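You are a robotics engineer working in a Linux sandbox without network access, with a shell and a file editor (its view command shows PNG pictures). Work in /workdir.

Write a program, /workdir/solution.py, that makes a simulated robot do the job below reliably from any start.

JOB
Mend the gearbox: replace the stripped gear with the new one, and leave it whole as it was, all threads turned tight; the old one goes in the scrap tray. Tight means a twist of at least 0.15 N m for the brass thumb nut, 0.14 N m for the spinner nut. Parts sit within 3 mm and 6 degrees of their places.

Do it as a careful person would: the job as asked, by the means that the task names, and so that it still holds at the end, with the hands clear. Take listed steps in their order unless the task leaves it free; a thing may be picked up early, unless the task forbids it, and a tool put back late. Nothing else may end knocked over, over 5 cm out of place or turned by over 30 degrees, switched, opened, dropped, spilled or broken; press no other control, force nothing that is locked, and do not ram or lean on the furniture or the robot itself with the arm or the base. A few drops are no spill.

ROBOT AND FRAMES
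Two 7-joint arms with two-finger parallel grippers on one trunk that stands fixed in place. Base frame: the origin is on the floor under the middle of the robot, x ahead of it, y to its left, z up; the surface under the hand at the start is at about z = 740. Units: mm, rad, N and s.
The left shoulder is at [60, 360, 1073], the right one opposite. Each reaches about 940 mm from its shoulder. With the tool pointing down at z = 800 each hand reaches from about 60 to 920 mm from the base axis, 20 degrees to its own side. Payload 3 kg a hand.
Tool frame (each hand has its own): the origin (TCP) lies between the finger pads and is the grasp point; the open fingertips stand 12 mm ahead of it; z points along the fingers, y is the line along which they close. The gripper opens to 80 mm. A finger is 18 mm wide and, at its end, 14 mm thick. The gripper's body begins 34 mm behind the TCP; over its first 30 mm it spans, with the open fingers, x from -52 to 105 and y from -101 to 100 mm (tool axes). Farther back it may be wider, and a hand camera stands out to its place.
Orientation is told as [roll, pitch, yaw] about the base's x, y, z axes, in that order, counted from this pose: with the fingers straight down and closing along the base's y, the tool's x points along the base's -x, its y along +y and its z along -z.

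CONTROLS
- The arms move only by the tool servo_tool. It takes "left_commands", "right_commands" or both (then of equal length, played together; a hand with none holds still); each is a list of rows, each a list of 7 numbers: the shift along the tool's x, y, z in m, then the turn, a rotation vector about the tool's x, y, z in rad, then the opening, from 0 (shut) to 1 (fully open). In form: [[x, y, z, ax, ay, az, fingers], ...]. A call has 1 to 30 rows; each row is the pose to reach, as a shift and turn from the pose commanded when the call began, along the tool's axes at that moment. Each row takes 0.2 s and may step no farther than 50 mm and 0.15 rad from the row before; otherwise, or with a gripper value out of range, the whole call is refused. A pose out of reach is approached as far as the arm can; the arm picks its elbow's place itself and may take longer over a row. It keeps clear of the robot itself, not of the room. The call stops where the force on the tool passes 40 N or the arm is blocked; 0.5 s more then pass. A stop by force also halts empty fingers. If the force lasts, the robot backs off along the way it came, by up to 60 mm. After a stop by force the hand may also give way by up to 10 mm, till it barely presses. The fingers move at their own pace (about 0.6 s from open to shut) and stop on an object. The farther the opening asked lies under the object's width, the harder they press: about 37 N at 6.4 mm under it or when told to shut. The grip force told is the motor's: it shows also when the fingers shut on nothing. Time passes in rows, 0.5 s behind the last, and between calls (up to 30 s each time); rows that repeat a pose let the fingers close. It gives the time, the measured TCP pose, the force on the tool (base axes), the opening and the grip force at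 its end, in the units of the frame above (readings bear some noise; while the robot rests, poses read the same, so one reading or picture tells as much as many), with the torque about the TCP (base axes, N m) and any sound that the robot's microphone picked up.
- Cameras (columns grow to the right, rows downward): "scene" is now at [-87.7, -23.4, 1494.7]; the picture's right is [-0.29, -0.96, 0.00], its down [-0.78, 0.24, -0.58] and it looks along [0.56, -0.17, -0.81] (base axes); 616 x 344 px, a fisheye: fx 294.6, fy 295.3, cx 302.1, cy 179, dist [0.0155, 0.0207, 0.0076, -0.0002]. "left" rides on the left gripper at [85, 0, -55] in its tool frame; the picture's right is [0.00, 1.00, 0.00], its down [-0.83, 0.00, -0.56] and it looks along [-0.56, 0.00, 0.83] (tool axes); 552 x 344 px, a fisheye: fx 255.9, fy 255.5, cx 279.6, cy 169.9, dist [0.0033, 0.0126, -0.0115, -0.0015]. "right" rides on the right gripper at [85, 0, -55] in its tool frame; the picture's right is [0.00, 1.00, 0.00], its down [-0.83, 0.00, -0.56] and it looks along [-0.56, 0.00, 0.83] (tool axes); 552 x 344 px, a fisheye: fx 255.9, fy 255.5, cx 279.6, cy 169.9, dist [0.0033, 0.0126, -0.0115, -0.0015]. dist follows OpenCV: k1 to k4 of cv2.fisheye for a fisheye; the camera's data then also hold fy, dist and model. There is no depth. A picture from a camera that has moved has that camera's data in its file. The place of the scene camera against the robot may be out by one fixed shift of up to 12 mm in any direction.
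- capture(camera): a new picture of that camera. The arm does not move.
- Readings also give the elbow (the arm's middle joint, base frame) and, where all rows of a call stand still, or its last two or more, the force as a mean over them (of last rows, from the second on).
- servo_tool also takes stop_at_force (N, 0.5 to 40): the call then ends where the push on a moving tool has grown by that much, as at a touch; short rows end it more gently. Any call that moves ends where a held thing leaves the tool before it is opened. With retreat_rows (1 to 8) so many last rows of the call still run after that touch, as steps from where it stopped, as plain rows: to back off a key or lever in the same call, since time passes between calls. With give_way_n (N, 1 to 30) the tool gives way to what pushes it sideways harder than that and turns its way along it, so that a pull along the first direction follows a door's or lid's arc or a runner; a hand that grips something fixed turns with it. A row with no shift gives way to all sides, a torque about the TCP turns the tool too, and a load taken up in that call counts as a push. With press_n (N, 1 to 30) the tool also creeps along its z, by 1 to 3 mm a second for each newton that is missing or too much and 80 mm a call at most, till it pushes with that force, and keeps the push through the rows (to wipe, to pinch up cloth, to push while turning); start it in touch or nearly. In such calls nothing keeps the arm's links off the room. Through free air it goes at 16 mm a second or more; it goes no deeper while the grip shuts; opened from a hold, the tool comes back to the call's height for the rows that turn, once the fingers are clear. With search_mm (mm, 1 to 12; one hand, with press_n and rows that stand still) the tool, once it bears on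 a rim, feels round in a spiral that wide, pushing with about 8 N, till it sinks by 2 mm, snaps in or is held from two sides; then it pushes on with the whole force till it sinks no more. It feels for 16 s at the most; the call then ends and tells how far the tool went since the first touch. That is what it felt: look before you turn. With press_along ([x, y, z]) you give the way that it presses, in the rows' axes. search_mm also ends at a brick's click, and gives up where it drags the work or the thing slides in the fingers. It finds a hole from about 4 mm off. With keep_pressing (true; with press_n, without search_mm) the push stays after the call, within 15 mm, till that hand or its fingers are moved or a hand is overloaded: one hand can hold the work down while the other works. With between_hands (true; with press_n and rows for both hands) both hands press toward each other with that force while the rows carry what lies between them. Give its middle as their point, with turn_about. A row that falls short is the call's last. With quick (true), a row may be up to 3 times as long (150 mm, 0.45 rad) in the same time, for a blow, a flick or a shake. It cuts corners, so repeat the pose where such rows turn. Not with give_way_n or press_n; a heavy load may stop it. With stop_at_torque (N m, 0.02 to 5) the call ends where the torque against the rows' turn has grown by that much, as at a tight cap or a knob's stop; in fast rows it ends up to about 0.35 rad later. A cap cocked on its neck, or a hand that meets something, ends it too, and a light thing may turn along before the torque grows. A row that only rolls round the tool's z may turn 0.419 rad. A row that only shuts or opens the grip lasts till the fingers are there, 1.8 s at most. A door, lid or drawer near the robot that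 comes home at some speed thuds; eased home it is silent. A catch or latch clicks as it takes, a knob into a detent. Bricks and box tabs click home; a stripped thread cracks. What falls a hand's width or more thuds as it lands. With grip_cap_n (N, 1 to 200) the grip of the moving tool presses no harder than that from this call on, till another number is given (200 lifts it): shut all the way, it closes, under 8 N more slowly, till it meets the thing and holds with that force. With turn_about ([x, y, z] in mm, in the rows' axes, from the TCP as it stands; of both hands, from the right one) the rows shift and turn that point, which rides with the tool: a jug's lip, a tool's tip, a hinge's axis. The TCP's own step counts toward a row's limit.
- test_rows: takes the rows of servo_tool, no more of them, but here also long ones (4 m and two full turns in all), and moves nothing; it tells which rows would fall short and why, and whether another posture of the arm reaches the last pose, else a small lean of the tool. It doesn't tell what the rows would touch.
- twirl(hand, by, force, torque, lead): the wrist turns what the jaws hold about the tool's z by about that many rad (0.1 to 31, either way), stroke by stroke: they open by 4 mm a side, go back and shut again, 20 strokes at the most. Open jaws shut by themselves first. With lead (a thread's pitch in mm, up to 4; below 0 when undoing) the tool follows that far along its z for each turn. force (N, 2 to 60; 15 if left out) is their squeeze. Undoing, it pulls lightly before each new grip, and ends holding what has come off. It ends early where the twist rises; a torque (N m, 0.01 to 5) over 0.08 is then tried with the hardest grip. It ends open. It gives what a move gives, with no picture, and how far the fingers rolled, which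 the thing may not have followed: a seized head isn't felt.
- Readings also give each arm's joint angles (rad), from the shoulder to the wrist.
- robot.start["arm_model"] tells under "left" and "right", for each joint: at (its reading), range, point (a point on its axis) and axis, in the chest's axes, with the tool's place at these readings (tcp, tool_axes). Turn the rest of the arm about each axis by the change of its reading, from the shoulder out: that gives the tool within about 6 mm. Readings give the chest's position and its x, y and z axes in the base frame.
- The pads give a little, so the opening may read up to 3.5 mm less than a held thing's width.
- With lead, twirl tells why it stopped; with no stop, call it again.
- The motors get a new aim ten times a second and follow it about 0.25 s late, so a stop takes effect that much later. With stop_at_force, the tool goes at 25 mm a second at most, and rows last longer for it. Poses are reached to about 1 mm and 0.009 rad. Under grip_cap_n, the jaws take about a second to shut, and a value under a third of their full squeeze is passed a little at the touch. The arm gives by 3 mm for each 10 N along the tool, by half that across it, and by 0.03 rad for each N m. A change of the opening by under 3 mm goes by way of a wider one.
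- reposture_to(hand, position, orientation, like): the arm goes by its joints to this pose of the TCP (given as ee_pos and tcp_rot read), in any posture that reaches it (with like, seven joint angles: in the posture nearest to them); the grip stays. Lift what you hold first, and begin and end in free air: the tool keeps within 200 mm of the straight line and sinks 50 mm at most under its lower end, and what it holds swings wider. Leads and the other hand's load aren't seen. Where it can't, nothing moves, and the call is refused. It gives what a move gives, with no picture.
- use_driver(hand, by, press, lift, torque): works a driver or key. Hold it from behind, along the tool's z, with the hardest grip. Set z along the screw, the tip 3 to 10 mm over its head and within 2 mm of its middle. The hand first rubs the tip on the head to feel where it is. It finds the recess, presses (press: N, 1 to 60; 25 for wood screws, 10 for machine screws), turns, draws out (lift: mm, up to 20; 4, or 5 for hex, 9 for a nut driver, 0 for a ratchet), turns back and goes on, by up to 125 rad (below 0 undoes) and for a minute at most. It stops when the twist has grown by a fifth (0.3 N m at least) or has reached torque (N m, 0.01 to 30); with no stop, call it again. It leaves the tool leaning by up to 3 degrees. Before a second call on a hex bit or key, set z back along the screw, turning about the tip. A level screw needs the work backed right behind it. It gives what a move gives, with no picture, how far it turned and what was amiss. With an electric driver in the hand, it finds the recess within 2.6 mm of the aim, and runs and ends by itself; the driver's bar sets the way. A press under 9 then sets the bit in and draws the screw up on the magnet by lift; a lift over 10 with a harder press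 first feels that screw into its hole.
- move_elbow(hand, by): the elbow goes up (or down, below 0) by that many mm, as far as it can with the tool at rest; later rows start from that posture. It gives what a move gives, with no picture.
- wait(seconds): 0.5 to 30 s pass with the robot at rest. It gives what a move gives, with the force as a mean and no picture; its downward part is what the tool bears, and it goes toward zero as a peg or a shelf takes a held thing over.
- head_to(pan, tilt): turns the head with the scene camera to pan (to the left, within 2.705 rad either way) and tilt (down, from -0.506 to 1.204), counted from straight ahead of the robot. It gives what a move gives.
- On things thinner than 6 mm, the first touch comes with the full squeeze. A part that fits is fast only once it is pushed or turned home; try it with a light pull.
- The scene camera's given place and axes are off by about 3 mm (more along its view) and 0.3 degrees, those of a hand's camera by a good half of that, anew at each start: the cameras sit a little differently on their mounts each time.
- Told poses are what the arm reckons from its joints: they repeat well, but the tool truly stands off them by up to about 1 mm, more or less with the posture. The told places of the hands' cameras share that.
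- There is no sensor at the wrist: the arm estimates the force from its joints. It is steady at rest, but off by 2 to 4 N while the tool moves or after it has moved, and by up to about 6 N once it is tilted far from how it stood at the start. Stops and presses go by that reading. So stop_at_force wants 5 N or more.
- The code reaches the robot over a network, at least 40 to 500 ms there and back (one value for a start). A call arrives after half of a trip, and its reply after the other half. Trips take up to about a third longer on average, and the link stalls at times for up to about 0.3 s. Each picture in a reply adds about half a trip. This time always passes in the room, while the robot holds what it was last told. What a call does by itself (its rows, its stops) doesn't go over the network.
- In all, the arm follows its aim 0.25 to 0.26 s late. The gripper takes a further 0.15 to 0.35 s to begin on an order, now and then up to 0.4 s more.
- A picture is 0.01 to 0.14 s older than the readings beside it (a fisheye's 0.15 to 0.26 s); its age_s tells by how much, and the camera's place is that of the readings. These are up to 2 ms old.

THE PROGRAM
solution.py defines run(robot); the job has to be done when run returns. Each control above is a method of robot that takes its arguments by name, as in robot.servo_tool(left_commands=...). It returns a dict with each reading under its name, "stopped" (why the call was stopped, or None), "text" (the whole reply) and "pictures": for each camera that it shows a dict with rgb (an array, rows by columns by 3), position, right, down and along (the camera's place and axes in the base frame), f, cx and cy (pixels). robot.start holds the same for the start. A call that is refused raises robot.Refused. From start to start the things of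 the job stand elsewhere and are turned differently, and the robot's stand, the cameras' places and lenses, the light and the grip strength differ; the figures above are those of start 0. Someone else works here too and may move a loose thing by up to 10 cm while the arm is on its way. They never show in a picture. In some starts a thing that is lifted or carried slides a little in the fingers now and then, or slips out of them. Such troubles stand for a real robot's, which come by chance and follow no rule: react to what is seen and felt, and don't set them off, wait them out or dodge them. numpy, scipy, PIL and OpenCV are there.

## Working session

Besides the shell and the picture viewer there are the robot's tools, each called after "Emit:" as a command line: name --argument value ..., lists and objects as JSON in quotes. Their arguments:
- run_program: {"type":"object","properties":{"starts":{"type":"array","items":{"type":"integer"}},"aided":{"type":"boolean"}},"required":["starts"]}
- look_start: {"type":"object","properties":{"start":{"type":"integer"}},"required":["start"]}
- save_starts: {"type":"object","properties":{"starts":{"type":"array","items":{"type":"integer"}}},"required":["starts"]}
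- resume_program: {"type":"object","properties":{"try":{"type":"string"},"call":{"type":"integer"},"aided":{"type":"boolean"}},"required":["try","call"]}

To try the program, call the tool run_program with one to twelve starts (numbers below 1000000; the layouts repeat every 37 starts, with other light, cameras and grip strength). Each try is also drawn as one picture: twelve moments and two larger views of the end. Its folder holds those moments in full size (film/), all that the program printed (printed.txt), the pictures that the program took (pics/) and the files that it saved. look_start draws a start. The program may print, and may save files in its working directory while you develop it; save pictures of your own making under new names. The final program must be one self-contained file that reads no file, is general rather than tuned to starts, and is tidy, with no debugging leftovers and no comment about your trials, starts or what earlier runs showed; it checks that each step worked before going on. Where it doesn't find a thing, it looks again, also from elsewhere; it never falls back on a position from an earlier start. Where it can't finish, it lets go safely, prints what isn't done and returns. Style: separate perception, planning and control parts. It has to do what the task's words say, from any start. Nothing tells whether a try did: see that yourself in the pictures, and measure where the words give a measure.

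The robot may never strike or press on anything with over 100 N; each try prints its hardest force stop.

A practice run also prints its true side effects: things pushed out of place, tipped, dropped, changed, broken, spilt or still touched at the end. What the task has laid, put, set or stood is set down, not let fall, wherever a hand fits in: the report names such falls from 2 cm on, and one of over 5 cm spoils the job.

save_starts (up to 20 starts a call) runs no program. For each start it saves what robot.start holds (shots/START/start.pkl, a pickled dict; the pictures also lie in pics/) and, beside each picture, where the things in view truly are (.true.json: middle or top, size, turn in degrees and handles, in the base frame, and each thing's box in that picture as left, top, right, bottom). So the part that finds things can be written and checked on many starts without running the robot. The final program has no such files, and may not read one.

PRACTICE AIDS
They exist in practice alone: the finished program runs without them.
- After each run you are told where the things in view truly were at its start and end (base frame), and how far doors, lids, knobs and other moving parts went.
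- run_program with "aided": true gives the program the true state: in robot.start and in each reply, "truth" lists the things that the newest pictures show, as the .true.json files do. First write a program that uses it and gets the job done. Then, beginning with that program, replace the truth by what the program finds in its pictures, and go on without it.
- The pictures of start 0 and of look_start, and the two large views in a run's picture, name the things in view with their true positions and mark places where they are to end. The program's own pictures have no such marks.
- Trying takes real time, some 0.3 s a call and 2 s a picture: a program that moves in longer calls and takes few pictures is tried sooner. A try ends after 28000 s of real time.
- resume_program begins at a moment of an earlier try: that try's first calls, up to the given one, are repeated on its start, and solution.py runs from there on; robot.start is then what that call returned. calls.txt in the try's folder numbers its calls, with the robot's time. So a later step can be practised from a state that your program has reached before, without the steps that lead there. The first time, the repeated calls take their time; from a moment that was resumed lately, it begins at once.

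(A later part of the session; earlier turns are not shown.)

```bash
cd /workdir && cat dev/p_perc.py
```

```text
# ----------------------------------------------------------------------------------------
# Perception
# ----------------------------------------------------------------------------------------

CAMERA_PLACE = np.array([85.0, 0.0, -55.0])
CAMERA_AXES = np.array([[0, 1, 0], [-0.8271, 0, -0.5621], [-0.5621, 0, 0.8271]])
IMAGE_CIRCLE = 275.0
PALM_ROW = 120.0
GLARE = 238

# log(red / green) and log(blue / green), counted from the colour of the mat
COLOURS = {"mat": (0.0, 0.0), "blue": (-0.02, 0.2), "grey": (0.22, -0.08), "tan": (0.47, -0.47),
           "brass": (0.55, -1.1), "red": (1.05, -0.18)}
CLOSE_LIKENESS = 0.7
GOOD_LIKENESS = 0.58
FAIR_LIKENESS = 0.45
FAINT_LIKENESS = 0.25


def project(picture, rays):
    """Fisheye pixels of rays given in the camera's axes."""
    off_axis = np.maximum(np.hypot(rays[..., 0], rays[..., 1]), 1e-9)
    angle = np.arctan2(off_axis, rays[..., 2])
    bent = angle * np.polyval([*picture["dist"][::-1], 1], np.minimum(angle, 1.3) ** 2)
    return (rays[..., :2] * (bent / off_axis)[..., None] * [picture["f"], picture["fy"]]
            + [picture["cx"], picture["cy"]])


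def log_colours(picture, blur):
    return np.log(gaussian_filter(picture["rgb"].astype(np.float32), (blur, blur, 0)) + 4)


def chroma(picture):
    logs = log_colours(picture, 0.9)
    return logs[..., [0, 2]] - logs[..., [1]]


def mat_colour(picture):
    """The commonest greenish colour, which serves as the camera's white balance."""
    colours = chroma(picture)[picture["rgb"].max(axis=2) > 50]
    colours = colours[colours[:, 0] <= np.percentile(colours[:, 0], 25)]
    return np.median(colours, axis=0)


def mount_error(picture, opening):
    """How far the camera sits off its told place (tool axes), from the outline of the pads."""
    inner, outer = opening / 2, opening / 2 + 9.5
    edges = [((9, outer, -2.3), (9, outer, 7.7), (0, 1, 0)),
             ((9, inner + 2.5, 9.7), (9, outer - 1.5, 9.7), (0, 0, 1)),
             ((7, outer, -4.3), (-8.3, outer, -4.3), (0, 1, 0)),
             ((-10.3, inner + 2, -4.3), (-10.3, outer - 2, -4.3), (-1, 0, 0))]
    points, outward = [], []
    for (start, end, out), mirror in product(edges, ((1, 1, 1), (1, -1, 1))):
        line = np.linspace(start, end, 8) * mirror - CAMERA_PLACE
        first, last, beside = project(picture, np.array(
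            [line[0], line[-1], line[0] + 0.1 * np.multiply(out, mirror)]) @ CAMERA_AXES.T)
        normal = (last - first)[::-1] * (1, -1) / np.linalg.norm(last - first)
        points.extend(line)
        outward.extend([normal * np.sign(normal @ (beside - first))] * len(line))
    points, outward = np.array(points), np.array(outward)
    grey = gaussian_filter(picture["rgb"].mean(axis=2), 0.7)

    def contrast(errors, gap):
        pixels = project(picture, (points - errors[..., None, :]) @ CAMERA_AXES.T)
        return [map_coordinates(grey, np.moveaxis(pixels + side * gap * outward, -1, 0)[::-1], order=1)
                for side in (1, -1)]

    grid = np.array(list(product(np.arange(-6, 6.1, 0.75), repeat=3)))
    bright, dark = np.sqrt(contrast(grid, 2.0))
    rough = grid[np.clip(bright - dark, -2, 2).mean(axis=1).argmax()]
    weights = 1 / np.maximum(np.subtract(*contrast(rough, 3.0)), 25)
    return minimize(lambda error: -np.subtract(*contrast(error, 1.0)) @ weights, rough, method="Nelder-Mead",
                    options={"initial_simplex": rough + np.vstack([np.zeros(3), 0.5 * np.eye(3)]),
                             "xatol": 0.02}).x


class Grid:
    """A square raster on the table, with rows along y and columns along x."""

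    def __init__(self, centre, half, cell):
        self.cell, self.size = cell, 2 * int(np.ceil(half / cell)) + 1
        self.corner = np.array(centre[:2], float) - cell * (self.size // 2)

    def points(self, z):
        xs, ys = np.meshgrid(*(self.corner[:, None] + self.cell * np.arange(self.size)))
        return np.stack([xs, ys, np.full_like(xs, z)], axis=-1)

    def cells(self, points):
        return (points[..., :2] - self.corner) / self.cell

    def blank(self):
        return np.zeros((self.size, self.size), np.uint8)

    def read(self, raster, points):
        cells = np.clip(np.round(self.cells(points)).astype(int), 0, self.size - 1)
        return raster[cells[..., 1], cells[..., 0]]

    def within(self, reach, centre):
        return np.linalg.norm(self.points(centre[2]) - centre, axis=-1) <= reach


BENCH = Grid((600, 0), 750, 3.0)


def fill_hull(mask, points):
    cv2.fillConvexPoly(mask, cv2.convexHull(np.round(points * 16).astype(np.int32)), 1, shift=4)
    return mask


def hull_of(mask):
    blank = np.zeros(mask.shape, np.uint8)
    return fill_hull(blank, np.argwhere(mask)[:, ::-1]) if mask.any() else blank


def patches(mask):
    """The connected parts of a mask of the bench that are larger than a hand."""
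    count, labels, stats, _ = cv2.connectedComponentsWithStats(mask.astype(np.uint8))
    return [labels == i for i in range(1, count) if stats[i, cv2.CC_STAT_AREA] * BENCH.cell ** 2 > 120 ** 2]


def pieces_of(things):
    return [piece for thing in things for piece in thing.pieces]


def disc(radius):
    return cv2.getStructuringElement(cv2.MORPH_ELLIPSE, (2 * int(round(radius)) + 1,) * 2)


def grown(mask, by):
    """A mask of the bench, grown by that many mm."""
    return cv2.dilate(mask.astype(np.uint8), disc(by / BENCH.cell)) > 0


class View:
    """A picture of a hand camera, sorted into colours; what the hand hides counts as unseen."""

    def __init__(self, picture, error, mat, hiding):
        self.picture = picture
        self.axes = np.array([picture["right"], picture["down"], picture["along"]])
        self.eye = picture["position"] + self.axes.T @ CAMERA_AXES @ error
        gaps = chroma(picture)[:, :, None] - mat - np.array(list(COLOURS.values()))
        self.colours = np.square(gaps).sum(axis=-1).argmin(axis=-1)
        rows, columns = np.indices(self.colours.shape) - np.reshape([picture["cy"], picture["cx"]], (2, 1, 1))
        self.seen = (np.hypot(rows, columns) < IMAGE_CIRCLE) & (rows < PALM_ROW) & ~self.covered_by(hiding)

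    def pixels(self, points):
        return project(self.picture, (points - self.eye) @ self.axes.T)

    def silhouette(self, pieces):
        mask = np.zeros(self.colours.shape, np.uint8)
        for piece in pieces:
            fill_hull(mask, self.pixels(piece))
        return mask

    def covered_by(self, pieces):
        return cv2.dilate(self.silhouette(pieces), disc(5)) > 0

    def confine(self, table):
        """Count whatever is seen beyond the table as unseen."""
        rim = max(cv2.findContours(table.astype(np.uint8), cv2.RETR_EXTERNAL, cv2.CHAIN_APPROX_NONE)[0], key=len)
        rim = self.pixels(prism(BENCH.corner + BENCH.cell * rim[:, 0], (TABLE,)))
        self.seen &= cv2.fillPoly(np.zeros(self.seen.shape, np.uint8), [np.round(rim).astype(np.int32)], 1) > 0

    def showing(self, colour):
        return self.seen & (self.colours == list(COLOURS).index(colour))

    def flatten(self, image, grid, z):
        """The image laid onto the level plane at height z."""
        pixels = self.pixels(grid.points(z)).astype(np.float32)
        return cv2.remap(image.astype(np.float32), pixels[..., 0], pixels[..., 1], cv2.INTER_LINEAR)

    def pixel_size(self, thing):
        return float(max(np.linalg.norm(thing.pos - self.eye) / self.picture["f"], thing.kind.radius / 120))

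    def evidence(self, guess, others):
        """1 where the guess's colour shows, -1 where it does not, 0 where glare or other things leave it open."""
        colour, pieces, z = guess.kind.colour, pieces_of(others), guess.pos[2] + guess.kind.level
        alike = pieces_of(other for other in others if other.kind.colour == colour)
        if colour != "red":     # the other colours are easily mistaken
            alike += [piece for piece in pieces if piece[:, 2].max() > guess.pos[2] + 3]
            alike += [mark for other in others for mark in other.marks]
        hiding = [np.maximum(piece, (-np.inf, -np.inf, z)) for piece in pieces if piece[:, 2].max() > z]
        clear = self.seen & ~self.covered_by(hiding) & (self.picture["rgb"][..., 1] < GLARE)
        return np.where(self.showing(colour), ~self.covered_by(alike), -1 * clear)

    def sharpened(self, evidence):
        """The evidence with its borders put where the picture is half way between the two sides."""
        showing = (evidence > 0).astype(np.uint8)
        core, ground = cv2.erode(showing, disc(1)) > 0, cv2.dilate(showing, disc(4)) == 0
        if not core.any():
            return evidence
        image = gaussian_filter(self.picture["rgb"].astype(np.float32), (0.5, 0.5, 0))
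        inner, outer = (image[tuple(distance_transform_edt(~side, return_indices=True)[1])]
                        for side in (core, ground))
        share = ((image - outer) * (inner - outer)).sum(axis=-1) / (np.square(inner - outer).sum(axis=-1) + 1)
        return np.where(core | ground | (evidence == 0), evidence, np.clip(2 * share - 1, -1, 1))

    def outline(self, thing, cell, border, in_perspective=True):
        """The thing's outline on its level, and the grid that it is drawn on."""
        z = thing.pos[2] + thing.kind.level
        pieces = thing.pieces[:thing.kind.shown]
        if in_perspective:
            pieces = [self.eye + (piece - self.eye) * (z - self.eye[2]) / (piece[:, 2:] - self.eye[2])
                      for piece in pieces]
        grid = Grid(thing.pos, np.abs(np.vstack(pieces) - thing.pos)[:, :2].max() + border, cell)
        shape = grid.blank()
        for piece in pieces:
            fill_hull(shape, grid.cells(piece))
        return shape, grid

    def fit(self, evidence, guess, reach, turns, cell, softness, in_perspective=True, allowed=None):
        """The place and turn within reach at which the outline suits the evidence best."""
        grid = Grid(guess.pos, reach + 1.5 * guess.kind.radius + 6 * softness, cell)
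        flat = self.flatten(evidence, grid, guess.pos[2] + guess.kind.level)
        flat = np.subtract(*(cv2.GaussianBlur(flat, (0, 0), k * softness / cell) for k in (1, 2.5)))
        places = grid.points(guess.pos[2])
        within = grid.within(reach, guess.pos) & (allowed is None or BENCH.read(allowed, places))
        if not within.any():
            return None
        fits = []
        for turn in (0,) if guess.kind.round else np.radians(turns):
            shape, _ = self.outline(replace(guess, yaw=guess.yaw + turn), cell, cell, in_perspective)
            scores = cv2.filter2D(flat, -1, shape / shape.sum())[within]
            fits.append((scores.max(), Thing(guess.kind, places[within][scores.argmax()], guess.yaw + turn)))
        return best(fits)[1]

    def likeness(self, evidence, thing):
        """1 if the thing's colour fills its outline and is absent around it, 0 if nothing differs."""
        pixel = self.pixel_size(thing)
        shape, grid = self.outline(thing, pixel, 10 * pixel)
        flat = self.flatten(evidence, grid, thing.pos[2] + thing.kind.level)
        around = cv2.dilate(shape, disc(8)) > cv2.dilate(shape, disc(3))
        inside, outside = (part.mean() / max(np.abs(part).mean(), 0.6)
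                           for part in (flat[cv2.erode(shape, disc(1)) > 0], flat[around]))
        return float(inside - outside) / 2 if (flat[shape > 0] > 0).mean() > 0.2 else 0.0

    def find(self, guess, reach, others=(), allowed=None):
        """The likeness and the best match for the guess's kind at its height within reach."""
        evidence = self.evidence(guess, others)
        cell = float(np.clip(guess.kind.radius / 15, 1, 4))
        thing = self.fit(evidence, guess, reach, range(-90, 90, 6), cell, 2 * cell + 2, False, allowed)
        if thing is None:
            return 0.0, guess
        pixel = self.pixel_size(thing)
        thing = self.fit(evidence, thing, 8 + 6 * pixel, range(-8, 9, 2), pixel, 2.5 * pixel)
        thing = self.fit(evidence, thing, 3 * pixel, np.arange(-1.5, 1.6, 0.5), pixel / 2, 2.5 * pixel)
        return self.likeness(evidence, thing), thing

    def centred_on_holes(self, thing):
        """The thing moved so that the holes in its top lie on the dark spots seen there."""
        grid = Grid(thing.pos, max(abs(along) + radius for along, radius in thing.kind.holes) + 10, 0.2)
        places = grid.points(thing.pos[2])
        pattern = np.zeros(places.shape[:2], np.float32)
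        for along, radius in thing.kind.holes:
            beyond = np.linalg.norm(places - thing.point(along), axis=-1) - radius
            hole, rim = (-2.5 < beyond) & (beyond < 0), (0 < beyond) & (beyond < 2.5)
            pattern += (rim / rim.sum() - hole / hole.sum()) / len(thing.kind.holes)
        light = self.flatten(log_colours(self.picture, 0.6)[..., 0], grid, thing.pos[2] + thing.kind.height)
        near = grid.within(6, thing.pos)
        scores = cv2.filter2D(light, -1, pattern)[near]
        return replace(thing, pos=places[near][scores.argmax()]) if scores.max() > 0.2 else thing

    def on_bench(self, mask):
        return self.flatten(mask, BENCH, TABLE) > 0.5

    def paper(self, ignoring):
        """Where on the bench something bright and colourless is seen."""
        green = self.picture["rgb"][..., 1]
        bright = green > np.median(green[self.showing("mat")])
        return self.on_bench(self.showing("grey") & bright & ~self.covered_by(pieces_of(ignoring)))


class Camera:
    """A hand camera, calibrated on a picture of the bench that it took with open fingers."""

    def __init__(self, picture, opening):
        self.error, self.mat = mount_error(picture, opening), mat_colour(picture)

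    def view(self, picture, hiding):
        return View(picture, self.error, self.mat, hiding)


def best(matches):
    return max(matches, key=lambda match: match[0])


def attitudes(views, guess, allowed, others):
    """For each attitude of the part, the score and the place that suit views from all round best."""
    part, cell = guess.kind, max(0.6, guess.kind.radius / 40)
    evidence = [view.sharpened(view.evidence(guess, others)) for view in views]

    def match(thing, reach, turns):
        grid = Grid(thing.pos, reach + part.radius + 1.3 * part.height, cell)
        flats = [view.flatten(image, grid, thing.pos[2] + part.level) for view, image in zip(views, evidence)]
        places = grid.points(thing.pos[2])
        within = grid.within(reach, thing.pos) & BENCH.read(allowed, places)
        for turn in (0,) if thing.kind.round else np.radians(turns):
            turned = replace(thing, yaw=thing.yaw + turn)
            scores = sum(cv2.filter2D(flat, -1, view.outline(turned, cell, cell)[0].astype(np.float32))
                         for view, flat in zip(views, flats)) + np.where(within, 0, -np.inf)
            yield scores.max(), replace(turned, pos=places.reshape(-1, 3)[scores.argmax()])

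    for kind in (part, *map(part.toppled, part.leans), *map(part.rolled, part.rolls)):
        _, thing = best(match(replace(guess, kind=kind), 30, range(0, 360, 15) if kind.lean else (-10, 0, 10)))
        yield best(match(thing, 6, range(-9, 10, 3)))


def freely_fitted(views, thing, others):
    """The score and the pose of a long part, which may lie at any height and slope."""
    evidence = [view.sharpened(view.evidence(thing, others)) for view in views]

    def moved(by):
        yaw, slope = by[3:] / thing.kind.radius
        return Thing(thing.kind, thing.pos + by[:3], thing.yaw + yaw, slope)

    def misfit(by):
        pieces = moved(by).pieces
        return -sum(image[view.silhouette(pieces) > 0].sum() for view, image in zip(views, evidence))

    change = np.zeros(5)
    for size in (8, -4):
        result = minimize(misfit, change, method="Nelder-Mead", bounds=[(-12, 12)] * 4 + [(-35, 35)],
                          options={"initial_simplex": change + size * np.eye(6, 5), "xatol": 0.3, "fatol": 20})
        change = result.x
    return -result.fun, moved(change)


def recognise(views, guesses, others):
    """The likeness and the pose of the part near one of the guesses, each with where it may lie."""
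    matches = map(best, zip(*(attitudes(views, guess, allowed, others) for guess, allowed in guesses)))
    _, thing = best((score, thing) if thing.kind.part.round else freely_fitted(views, thing, others)
                    for score, thing in matches)
    return np.mean(sorted(view.likeness(view.evidence(thing, others), thing) for view in views)[1:]), thing


def find_mat(views):
    """Where the bench is bare, small stains aside."""
    mat = np.any([view.on_bench(view.showing("mat")) for view in views], axis=0)
    mat = max(patches(mat), key=np.sum, default=mat).astype(np.uint8)
    return cv2.morphologyEx(mat, cv2.MORPH_CLOSE, disc(4)) > 0


def find_leaflets(views, mat, ignoring):
    """Where large sheets of paper stand on the bench."""
    table, sheets = cv2.erode(hull_of(mat), disc(5)), BENCH.blank()
    paper = np.any([view.paper(ignoring) for view in views], axis=0) & ~mat
    for patch in patches(cv2.morphologyEx(table * paper, cv2.MORPH_OPEN, disc(2))):
        sheets |= hull_of(patch)
    return sheets > 0
```

```bash
cd /workdir && cat dev/p_plan.py
```

```text
# ----------------------------------------------------------------------------------------
# Planning
# ----------------------------------------------------------------------------------------

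TRAVEL_HEIGHT = SHAFT_TOP + NEW_GEAR.grip + 14
CARRY_HEIGHT = TABLE + NEW_GEAR.height + 3
PORCH = 135.0
HIGHER_GRIP = 5.5
DRAG_OPENING = 4.0
ARM_LENGTH = 712.0
UPPER_ARM, FOREARM = 326.6, 392.8
WRIST_BACKBEND = 0.24
TILTS = np.radians([0, *(sign * tilt for tilt in (10, 14, 17, 20, 25, 30, 35) for sign in (-1, 1)), -37, 45, 52, 56])
BOARD_SLOTS = {SPINNER: (-102, 0), NUTS[0]: (-104, 60), NUTS[1]: (-104, -60),
               PROPELLER: (-40, 0), GUARD: (17, 22)}


@dataclass(frozen=True)
class Arm:
    """What an arm can reach. Its side is 1 for the left one and -1 for the right one."""
    side: int
    shoulder: tuple

    def azimuth(self, xy):
        return float(np.arctan2(xy[1] - self.shoulder[1], xy[0] - self.shoulder[0]))

    def yaw_range(self, xy, outward=3.2):
        """The yaws at a place that keep the last joint off its limits."""
        return sorted(self.azimuth(xy) + self.side * np.array([-outward, 1.5]))

    def nearest_yaw(self, xy, yaw, period=2 * np.pi):
        """Of the yaws that come to the same, the one that suits the wrist best."""
        middle = np.mean(self.yaw_range(xy))
        return float(middle + wrap(yaw - middle, period))

    def easy_yaw(self, thing):
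        """The yaw that suits the wrist for looking at the thing or gripping it."""
        if thing.kind.round or not thing.kind.width:
            return self.azimuth(thing.pos)
        return self.nearest_yaw(thing.pos, thing.yaw, np.pi)

    def reaches(self, pose):
        """Leaning far towards the shoulder does not count, as it brings the wrist down."""
        along = pose.axes[:, 2]
        back = pose.pos - 207 * along - self.shoulder
        aside = back - (back @ along) * along
        wrist = back - 88 * aside / np.linalg.norm(aside)
        span = np.linalg.norm(wrist)
        low, high = self.yaw_range(pose.pos, outward=2.4 if pose.pitch > 0.7 else 3.2)
        if span > ARM_LENGTH or not low <= pose.yaw <= high:
            return False
        bend = np.arccos((FOREARM ** 2 + span ** 2 - UPPER_ARM ** 2) / (2 * FOREARM * span))
        tool_outward = np.arctan2(along[:2] @ heading(self.azimuth(pose.pos)), -along[2])
        return tool_outward < np.arccos(-wrist[2] / span) - bend + WRIST_BACKBEND

    def turning_place(self, start, end):
        """Where the hand can turn from the one pose's attitude to the other's."""
        place = min(start.pos, end.pos, key=lambda pos: distance(pos, self.shoulder))[:2]
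        if start.leans or end.leans:
            free_reach = ARM_LENGTH - 100 * max(abs(start.pitch), abs(end.pitch)) ** 2
            return place - max(0.0, distance(place, self.shoulder) - free_reach) * heading(self.azimuth(place))
        return place

    def lookout(self, forward=0.0, outward=0.0):
        """A high pose from which the camera overlooks the bench."""
        return Pose(np.add(self.shoulder, (570 + forward, self.side * (outward - 140), 55)))

    def rest(self):
        """A pose out of the other arm's way."""
        return self.lookout(-160, 260)


@dataclass(frozen=True)
class Hold:
    """A way to hold a part. To centre it, the hand grips it twice, crosswise."""
    arm: Arm
    pitch: float = 0.0
    centred: bool = False
    turn: float = 0.0       # from the part's x: none or half a turn

    @property
    def sweep(self):
        return -self.arm.side * QUARTER * self.centred

    def serves_as(self, other):
        return replace(self, centred=self.centred and other.centred, turn=other.turn) == other

    def righting(self, lean):
        """The hold for setting the part down with as much of its lean taken out as can be."""
        pitch = np.clip(self.pitch - lean * np.cos(self.turn), min(TILTS), max(TILTS))
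        return replace(self, pitch=float(pitch), centred=False)


def ways_to_hold(kind, arms):
    turns = () if kind.on_edge else (0.0,) if kind.round else (0.0, np.pi)
    return [Hold(arm, pitch, turn=turn) for pitch, turn, arm in product(TILTS, turns, arms)]


def shell(ranges):
    """Points on the surface of a box."""
    points = box(*(np.linspace(low, high, int(abs(high - low) / 8) + 2) for low, high in ranges))
    return points[((points == points.min(axis=0)) | (points == points.max(axis=0))).any(axis=1)]


@lru_cache
def hand_points(opening):
    return np.vstack([shell(ranges) for ranges in finger_boxes(opening) + BODY_BOXES])


def footprint(thing):
    mask = BENCH.blank()
    for piece in thing.pieces:
        fill_hull(mask, BENCH.cells(piece))
    return mask


class Terrain:
    """The heights of all that stands on the bench; the leaflets lean back from their foot."""

    def __init__(self, things, leaflets):
        depth = np.maximum.accumulate(leaflets, axis=1).cumsum(axis=1) * BENCH.cell
        self.heights = TABLE + np.minimum(LEAFLET_SLOPE * depth, LEAFLET_HEIGHT)
        for piece in pieces_of(things):
            top = fill_hull(BENCH.blank(), BENCH.cells(piece)) * piece[:, 2].max()
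            self.heights = np.maximum(self.heights, top)
        self.padded = maximum_filter(self.heights, 3)

    def settled(self, thing, spread=0.7):
        """The thing at the height of what lies under its foot."""
        foot = thing.pos + spread * (thing.pieces[0] - thing.pos)
        support = self.heights[fill_hull(BENCH.blank(), BENCH.cells(foot)) > 0].max(initial=TABLE)
        return replace(thing, pos=at(thing.pos, support), slope=0.0)

    def is_level_under(self, thing):
        return np.ptp(self.heights[grown(footprint(thing), 5)]) < 2

    def is_downhill(self, way):
        """Whether a thing can slide along the way with none of it having to climb."""
        foot = BENCH.points(TABLE)[footprint(way[0]) > 0]
        tracks = np.array([foot + step.pos - way[0].pos for step in way])
        lowest_so_far = np.minimum.accumulate(BENCH.read(self.padded, tracks))
        return (BENCH.read(self.heights, tracks[1:]) < lowest_so_far[:-1] + 2).all()

    def ledges(self, thing):
        """The thing at each height near it on which it may be resting, with where there is room for it."""
        if not thing.kind.round:        # a long part can lean on anything
            heights = np.unique(np.maximum(thing.pos[2] + np.arange(-28, 29, 7), TABLE))
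            yield from ((replace(thing, pos=at(thing.pos, z)), BENCH.blank() == 0) for z in heights)
            return
        levels = np.unique(self.heights[BENCH.within(thing.kind.radius + 10, thing.pos)])
        solid = cv2.morphologyEx(self.heights, cv2.MORPH_OPEN, disc(2))     # all but pins and thin walls
        for z in levels[(np.diff(levels, prepend=0) > 2.5) & (np.abs(levels - thing.pos[2]) < 30)]:
            borne = grown(np.abs(self.heights - z) < 3, 0.6 * thing.kind.radius)
            yield replace(thing, pos=at(thing.pos, z)), borne & ~grown(solid > z + 3, 0.35 * thing.kind.width)

    def hides(self, thing, eye):
        line = np.linspace(thing.point(0, up=thing.kind.height), eye, 60)[6:]
        return (BENCH.read(self.heights, line) > line[:, 2]).any()

    def lowest(self, pose, opening, margin=0.0):
        """The lowest TCP height at which the hand, so placed and turned, is still clear."""
        points = hand_points(opening) @ pose.axes.T
        places = [pose.pos + at(margin * heading(k * QUARTER), 0) for k in range(4 if margin else 1)]
        return max((BENCH.read(self.padded, place + points) - points[:, 2]).max() for place in places)


def grip_pose(thing, yaw, pitch=0.0):
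    pose = Pose(thing.point(thing.kind.offset * np.cos(yaw - thing.yaw), up=thing.kind.grip), yaw, pitch)
    return pose.shifted(-thing.kind.depth * pose.axes[:, 2])


def plan_grip(hold, thing, terrain):
    """The pose with the most room for gripping or setting down the thing in this way, or None."""
    arm = hold.arm
    if thing.kind.round:
        yaws = arm.easy_yaw(thing) + np.radians(sorted(range(-180, 181, 10), key=abs))
    else:
        yaws = [arm.nearest_yaw(thing.pos, thing.yaw + hold.turn)]

    def raise_needed(pose, margin):
        return 1 - pose.pos[2] + max(terrain.lowest(pose.turned(turn), thing.kind.width + FINGER_ROOM, margin)
                                     for turn in np.linspace(0, hold.sweep, 7 if hold.sweep else 1))

    poses = [grip_pose(thing, yaw, hold.pitch) for yaw in yaws]
    poses = [pose for pose in poses if arm.reaches(pose) and arm.reaches(pose.turned(hold.sweep))
             and raise_needed(pose, 0) < HIGHER_GRIP]
    for allowed, margin, pose in product((1.5, HIGHER_GRIP), (12, 6, 0), poses):
        higher = raise_needed(pose, margin)
        if higher < allowed:
            return pose.shifted(max(higher, 0) * UP)
    return None


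def plan_hold(holds, thing, terrain):
    """The first of the holds that can be had, or None; for a toppled thing, the one that rights it most."""
    holds = sorted(holds, key=lambda hold: -round(abs(hold.righting(thing.kind.lean).pitch - hold.pitch), 3))
    return next((hold for hold in holds if plan_grip(hold, thing, terrain)), None)


def plan_pick(arms, wanted, thing, terrain):
    """How to regard the thing and a hold for picking it up, best one of the wanted holds; or None."""
    for kind in [thing.kind] + [thing.kind.as_lump()] * bool(thing.kind.lean):
        option = replace(thing, kind=kind)
        hold = plan_hold(wanted * kind.upright + ways_to_hold(kind, arms), option, terrain)
        if hold:
            return option, hold
    return None


def drag_ways(thing, stand, terrain):
    """Ways to slide the thing without lifting it, each with the spot along it to press on."""
    if distance(thing.pos, stand.pos) < 8:      # it hangs on the shaft, so it can only swing round
        turns = np.linspace(0, wrap(stand.yaw + QUARTER - thing.yaw, np.pi), 8)
        yield from product([[replace(thing, yaw=thing.yaw + turn) for turn in turns]], (44, -44))
    elif thing.pos[2] < TABLE + 20:
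        spots = np.array([0] if thing.kind.round else [0, 0.85, -0.85]) * thing.kind.radius
        for length, angle in product((40, 70, 100, 130, 160), (180, 135, 225, 90, 270, 45, 315, 0)):
            way = [thing.shifted(at(part * heading(np.radians(angle)), 0)) for part in np.linspace(0, length, 14)]
            if terrain.is_downhill(way) and terrain.is_level_under(way[-1]):
                yield from product([way[:-1] + [terrain.settled(way[-1])]], spots)


def plan_drag(arms, thing, stand, table, terrain):
    """An arm, the poses in which it slides the thing to where it can be gripped, and the result; or None.

    What stands on edge falls flat on the way.
    """
    near_edge, kind = grown(~table, 40), thing.kind.part if thing.kind.on_edge else thing.kind
    holds = [hold for hold in ways_to_hold(kind, arms) if not hold.pitch or kind.lean]
    for way, spot in drag_ways(thing, stand, terrain):
        result = replace(way[-1], kind=kind)
        if BENCH.read(near_edge, result.pos) or not plan_hold(holds, result, terrain):
            continue
        for pitch, arm, yaw in product(TILTS, arms, np.radians(range(0, 360, 15))):
            attitude = Pose(np.zeros(3), arm.nearest_yaw(thing.pos, yaw), pitch)
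            tips = [step.point(spot, up=thing.kind.height + 9 * abs(np.sin(pitch))) for step in way]
            poses = [attitude.shifted(tip - FINGERTIP * attitude.axes[:, 2]) for tip in tips]
            if all(arm.reaches(pose) and terrain.lowest(pose, DRAG_OPENING) < pose.pos[2] + 1 for pose in poses):
                return arm, poses, result
    return None


def plan_carry(arm, load, start, goal, stand, terrain):
    """Poses that take the load to above the goal, low enough that a slip does no harm.

    The gearbox is left and approached from the front, the shortest way across it.
    """
    pivot = stand.point(0, PORCH)
    if (min(distance(start.pos, stand.pos), distance(goal.pos, stand.pos)) > PORCH - 5
            or distance(pivot, arm.shoulder) > ARM_LENGTH):
        pivot = arm.turning_place(start, goal)
    path = [start]
    for corner in (start.over(pivot), goal.over(pivot), goal):
        path += path[-1].line_to(corner.at_height(start.pos[2]), step=30)
    corners = np.vstack(load.kind.pieces)
    bulk = load.thing.pos + spun(shell(zip(corners.min(axis=0), corners.max(axis=0))), load.thing.yaw)
    points = np.vstack([hand_points(load.kind.width), load.pose.to_tool(bulk)])
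    floor = np.maximum(maximum_filter(terrain.heights, footprint=disc(5)) + 8, CARRY_HEIGHT)
    needs = []
    for pose in path:
        placed = pose.to_base(points)
        needs.append(pose.pos[2] + (BENCH.read(floor, placed) - placed[:, 2]).max())
    heights = maximum_filter(needs, 3)
    first = start.at_height(max(heights[0], start.pos[2]))
    return [first, first] + [pose.at_height(z) for pose, z in zip(path[1:], heights[1:])]


def plan_slot(hold, part, board, terrain):
    """The part as it will lie on the parts board, or None. The board's free end faces the robot."""
    board = replace(board, yaw=wrap(board.yaw, np.pi))
    place = board.point(*BOARD_SLOTS[part])
    slot = Thing(part, place, hold.arm.nearest_yaw(place, board.yaw + QUARTER, np.pi))
    slot = Terrain([board], BENCH.blank()).settled(slot)
    is_free = terrain.settled(slot, spread=1.2).pos[2] <= slot.pos[2]
    return slot if is_free and plan_grip(hold, slot, terrain) else None


def plan_tray_place(hold, part, tray, terrain):
    """The part as it will stand in the tray when held in this way, or None."""
    for along, across in product((0, -26, 26), (0, -13, 13)):
        thing = Thing(part, tray.point(along, across, up=4))
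        if plan_grip(hold, thing, terrain):
            return thing
    return None


def in_tray(thing, tray):
    along, across, _ = np.abs(spun(thing.pos - tray.pos, -tray.yaw))
    return along < 48 and across < 33


def free_room(part, places, yaw, mat, terrain):
    """How much bare mat would be left around the part at each of the places."""
    room = distance_transform_edt(mat & (terrain.heights <= TABLE), BENCH.cell)
    half_width = np.vstack(part.pieces)[:, 1].max()
    spine = spun(np.outer(np.linspace(-1, 1, 9), (part.radius - half_width, 0, 0)), yaw)
    return BENCH.read(room, places[..., None, :] + spine).min(axis=-1) - half_width


def plan_free_place(part, holds, near, mat, terrain):
    """The part as it will stand on the bare mat at a place that suits all the holds."""
    places, options = BENCH.points(TABLE)[::5, ::5], []
    elbow_room = distance_transform_edt(terrain.heights < DECK, BENCH.cell)[::5, ::5]
    for yaw in [0.0] if part.round else np.radians(range(-90, 270, 45)):
        room = free_room(part, places, yaw, mat, terrain)
        costs = (np.linalg.norm(places - at(near, TABLE), axis=-1)
                 - 6 * np.minimum(room, 50) - 4 * np.minimum(elbow_room, 130))
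        options += zip(costs[room > 12], (Thing(part, place, yaw) for place in places[room > 12]))
    for _, thing in sorted(options, key=lambda option: option[0]):
        if all(distance(thing.pos, hold.arm.shoulder) < ARM_LENGTH + 50 and plan_grip(hold, thing, terrain)
               for hold in holds):
            return thing
    raise Trouble(f"there is no free place for the {part.name}")


def plan_turnover(arm):
    """Where the arm shows the propeller to the other one, and that one's poses to a blade and through the turn."""
    side = arm.side
    showing = Pose(np.add(arm.shoulder, (560, -300 * side, -155)), -side * QUARTER)
    blade = Pose(showing.pos + (0, -80 * side, PROPELLER.level - PROPELLER.grip), roll=side * QUARTER)
    ready = blade.shifted((0, -70 * side, 0))
    return showing, [ready.shifted((-60, -100 * side, 120)), ready, blade], replace(blade, pitch=np.pi)


def plan_look(arm, pose, terrain):
    """The nearest upright pose that the arm reaches and that is clear of the terrain."""
    pose = Pose(pose.pos, pose.yaw)
    for _ in range(60):
        pose = replace(pose, yaw=float(np.clip(pose.yaw, *arm.yaw_range(pose.pos))))
        raised = pose.at_height(max(pose.pos[2], terrain.lowest(pose, FULL_OPENING, 12) + 15))
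        if arm.reaches(raised):
            return raised
        pose = pose.shifted(at(-10 * heading(arm.azimuth(pose.pos)), 0))
    return arm.lookout()


def viewpoints(arm, thing, terrain):
    """Poses to look for the thing from, each with how far from its last place to search."""
    above = Pose(at(thing.pos, TRAVEL_HEIGHT), arm.easy_yaw(thing))
    yield plan_look(arm, above, terrain), 130
    crosswise = above.turned(arm.side * (QUARTER if arm.side * above.yaw < -0.8 else -QUARTER))
    yield plan_look(arm, crosswise, terrain), 130
    for k, turn in product(range(4), (0, -arm.side * np.pi)):
        around = above.shifted(at(140 * heading(k * QUARTER), 50))
        yield plan_look(arm, replace(around, yaw=arm.azimuth(around.pos) + turn), terrain), 300
    yield arm.lookout(), 600


def slant_viewpoints(arm, thing, terrain):
    """Poses close to the thing that show it slantwise from three sides."""
    height = min(2 * thing.kind.radius + 45, 130)
    poses = [plan_look(arm, Pose(thing.pos + at((47 - 0.85 * height) * heading(yaw), height), yaw), terrain)
             for yaw in arm.azimuth(thing.pos) + arm.side * np.array([1.2, -0.9, -3.0, 0.15, -1.95])]
    return sorted(poses, key=lambda pose: terrain.hides(thing, pose.to_base(CAMERA_PLACE)))[:3]
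```

```bash
cd /workdir && cat dev/p_ctrl.py
```

```text
# ----------------------------------------------------------------------------------------
# Control
# ----------------------------------------------------------------------------------------

MAX_STEPS = 29
PRESS = 1.5     # the arm gives by 0.3 mm a newton, so aiming this far too low presses with 5 N


class Hand:
    """One arm with its gripper and camera. It keeps the commanded pose and the last readings."""

    def __init__(self, robot, name):
        self.robot, self.name = robot, name
        shoulder = np.add(robot.start["chest position"], robot.start["arm_model"][name]["point"][0])
        self.arm = Arm(1 if name == "left" else -1, tuple(shoulder))
        self.read(robot.start)
        self.adopt_reading()
        self.opening = min(self.width, FULL_OPENING)
        self.camera = self.load = None

    def read(self, reply):
        self.pos = np.array(reply[self.name + "_ee_pos"], float)
        self.rot = np.array(reply[self.name + "_tcp_rot"], float)
        self.width = reply[self.name + "_gripper_width"]
        self.stopped = reply["stopped"] or ""

    def adopt_reading(self):
        roll, pitch = np.where(np.abs(self.rot[:2]) > 0.03, self.rot[:2], 0.0)
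        self.aim = Pose(self.pos, self.arm.nearest_yaw(self.pos, self.rot[2]), pitch, roll)
        self.drifted = None

    def look(self):
        picture = self.robot.capture(camera=self.name)["pictures"][self.name]
        self.camera = self.camera or Camera(picture, self.width)
        hiding = [self.aim.to_base(box(*ranges)) for ranges in finger_boxes(self.width)]
        return self.camera.view(picture, hiding + (self.load.pieces(self.aim) if self.load else []))

    def stray_turn(self):
        """The turn from the aim to the measured pose."""
        return Rotation.from_matrix(Pose(self.pos, *self.rot[::-1]).axes @ self.aim.axes.T).as_rotvec()

    def note_drift(self):
        """Rows are relative, so small errors add up. In free air the readings show them."""
        half_turn = Rotation.from_rotvec(self.stray_turn() / 2).as_matrix()
        self.drifted = (self.aim.pos + self.pos) / 2, half_turn @ self.aim.axes

    def rows(self, steps):
        """The steps as rows of a call, led by one that takes out any drift."""
        origin, axes = self.drifted or (self.aim.pos, self.aim.axes)
        rows, turn = [], np.zeros(3)
        for pose, opening in [(self.aim, self.opening)] * bool(self.drifted) + steps:
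            nearest = Rotation.from_matrix(axes.T @ pose.axes).as_rotvec()
            angle = max(np.linalg.norm(nearest), 1e-9)
            turn = min((nearest * (1 + 2 * np.pi * k / angle) for k in (0, -1, 1)),
                       key=lambda option: np.linalg.norm(option - turn))
            shift = axes.T @ (pose.pos - origin) / 1000
            rows.append([float(v) for v in (*shift, *turn, opening / FULL_OPENING)])
        return rows

    def play(self, steps, **options):
        """Go through the steps, each a pose and an opening; tells whether they ran to their end."""
        for first in range(0, len(steps), MAX_STEPS):
            self.servo(steps[first:first + MAX_STEPS], **options)
            if self.stopped:
                return False
        return True

    def servo(self, steps, **options):
        self.read(self.robot.servo_tool(**{self.name + "_commands": self.rows(steps)}, **options))
        (self.aim, self.opening), self.drifted = steps[-1], None
        touched = "stop_at_force" in options and "force" in self.stopped
        if touched:
            self.aim = self.aim.at_height(self.pos[2])
        if np.linalg.norm(self.pos - self.aim.pos) > 8 or np.linalg.norm(self.stray_turn()) > 0.07:
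            self.stopped, touched = self.stopped or "it fell short", False
        if self.stopped and not touched:
            self.adopt_reading()
        if self.load:
            self.check_load()

    def check_load(self):
        stopped, load = self.stopped, self.load
        if "left the tool" in stopped:
            self.read(self.robot.wait(seconds=1))
            self.stopped = stopped
        caught = "limit" in stopped and distance(self.pos, load.pose.pos) < 5
        if self.width < EMPTY_GRIP or caught:
            self.release(load.kind)
            raise Slipped(Thing(load.kind.part, at(self.pos, TABLE), load.yaw(self.aim)))

    def follow(self, poses, opening=None, step=40.0):
        """Go from pose to pose along straight lines."""
        opening = self.opening if opening is None else opening
        steps = [(pose, opening) for start, end in zip([self.aim, *poses], poses)
                 for pose in start.line_to(end, step)]
        if not self.play(steps):
            raise Mishap(f"the {self.name} hand was stopped: {self.stopped}")

    def move(self, pose, opening=None, step=40.0):
        self.follow([pose], opening, step)

    def fly(self, poses, opening=None, step=40.0):
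        """Follow the poses through free air."""
        self.follow(poses, opening, step)
        self.note_drift()

    def travel(self, pose, opening=None):
        """Go to the pose over the top of all that stands on the bench."""
        start, goal = (end.at_height(max(end.pos[2], TRAVEL_HEIGHT)) for end in (self.aim, pose))
        if distance(start.pos, goal.pos) > 1 or any(start.angles != goal.angles):
            if self.aim.pos[2] < TRAVEL_HEIGHT - 1:
                self.fly([start], step=30)
            if start.leans or goal.leans:
                pivot = self.arm.turning_place(start, goal)
                self.fly([start.over(pivot), goal.over(pivot)], opening)
            self.fly([goal], opening)
        if np.linalg.norm(self.aim.pos - pose.pos) > 0.01 or opening not in (None, self.opening):
            self.fly([pose], opening, step=30)

    def sink(self, z, step, force):
        """Sink towards the height z until the force is felt; tells whether it got there."""
        steps = [(pose, self.opening) for pose in self.aim.line_to(self.aim.at_height(z), step)]
        return self.play(steps, stop_at_force=force)

    def feel_down(self, z, slow_from=None):
        """Sink towards the height z; tells whether something was met on the way.

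        The force estimate is noisy, so a stop counts only if a second push gains nothing.
        """
        if slow_from is not None and self.aim.pos[2] > slow_from:
            self.sink(slow_from, step=5, force=9)
        for _ in range(8):
            if self.sink(z, step=2.5, force=6):
                if self.pos[2] < z + 1.2:
                    return False
                break
            stop = self.pos[2]
            self.move(self.aim.at_height(stop - PRESS - 0.3))
            if self.pos[2] > stop - 0.7:
                break
        self.move(self.aim.at_height(self.pos[2]))
        return True

    def drag(self, poses):
        """Put the fingertips on what lies under the first pose and slide it along, pressing lightly."""
        top = poses[0].pos[2]
        self.travel(poses[0].at_height(top + 25), DRAG_OPENING)
        if self.feel_down(top - 20):
            steps = [(pose.at_height(self.pos[2]), DRAG_OPENING) for pose in poses for _ in range(2)]
            self.servo(steps, press_n=9, press_along=[float(v) for v in -UP @ self.aim.axes])
            self.adopt_reading()
        self.move(self.aim.shifted(10 * UP))

    def spans(self, part):
        return part.width - part.slack < self.width < part.width + 1.5

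    def grip(self, part, pose=None):
        """Shut on the part; given a pose close by, open a little and go there first."""
        self.load, steps = None, []
        if pose:
            steps = [(p, part.width + 9) for p in [self.aim, *self.aim.line_to(pose), pose]]
        self.play(steps + [(pose or self.aim, 0.0)])
        if not self.spans(part):
            self.play([(self.aim, 0.0)] * 3)
        if self.stopped or not self.spans(part):
            self.release(part)
            raise Missed(f"the fingers did not close on the {part.name}")

    def release(self, part):
        self.load = None
        self.play([(self.aim, part.width + FINGER_ROOM)])

    def unclasp(self):
        """Let go of anything that the fingers are shut on without carrying it."""
        if not self.load and self.opening == 0:
            self.play([(self.aim, min(self.width + FINGER_ROOM, FULL_OPENING))])

    def twirl(self, part, torque):
        """Turn the nut on a little; tells whether the twist rose to the torque."""
        self.read(self.robot.twirl(hand=self.name, by=2, force=60, torque=torque, lead=part.pitch))
        self.adopt_reading()
        self.opening = self.width
        return "rose to the torque" in self.stopped
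```

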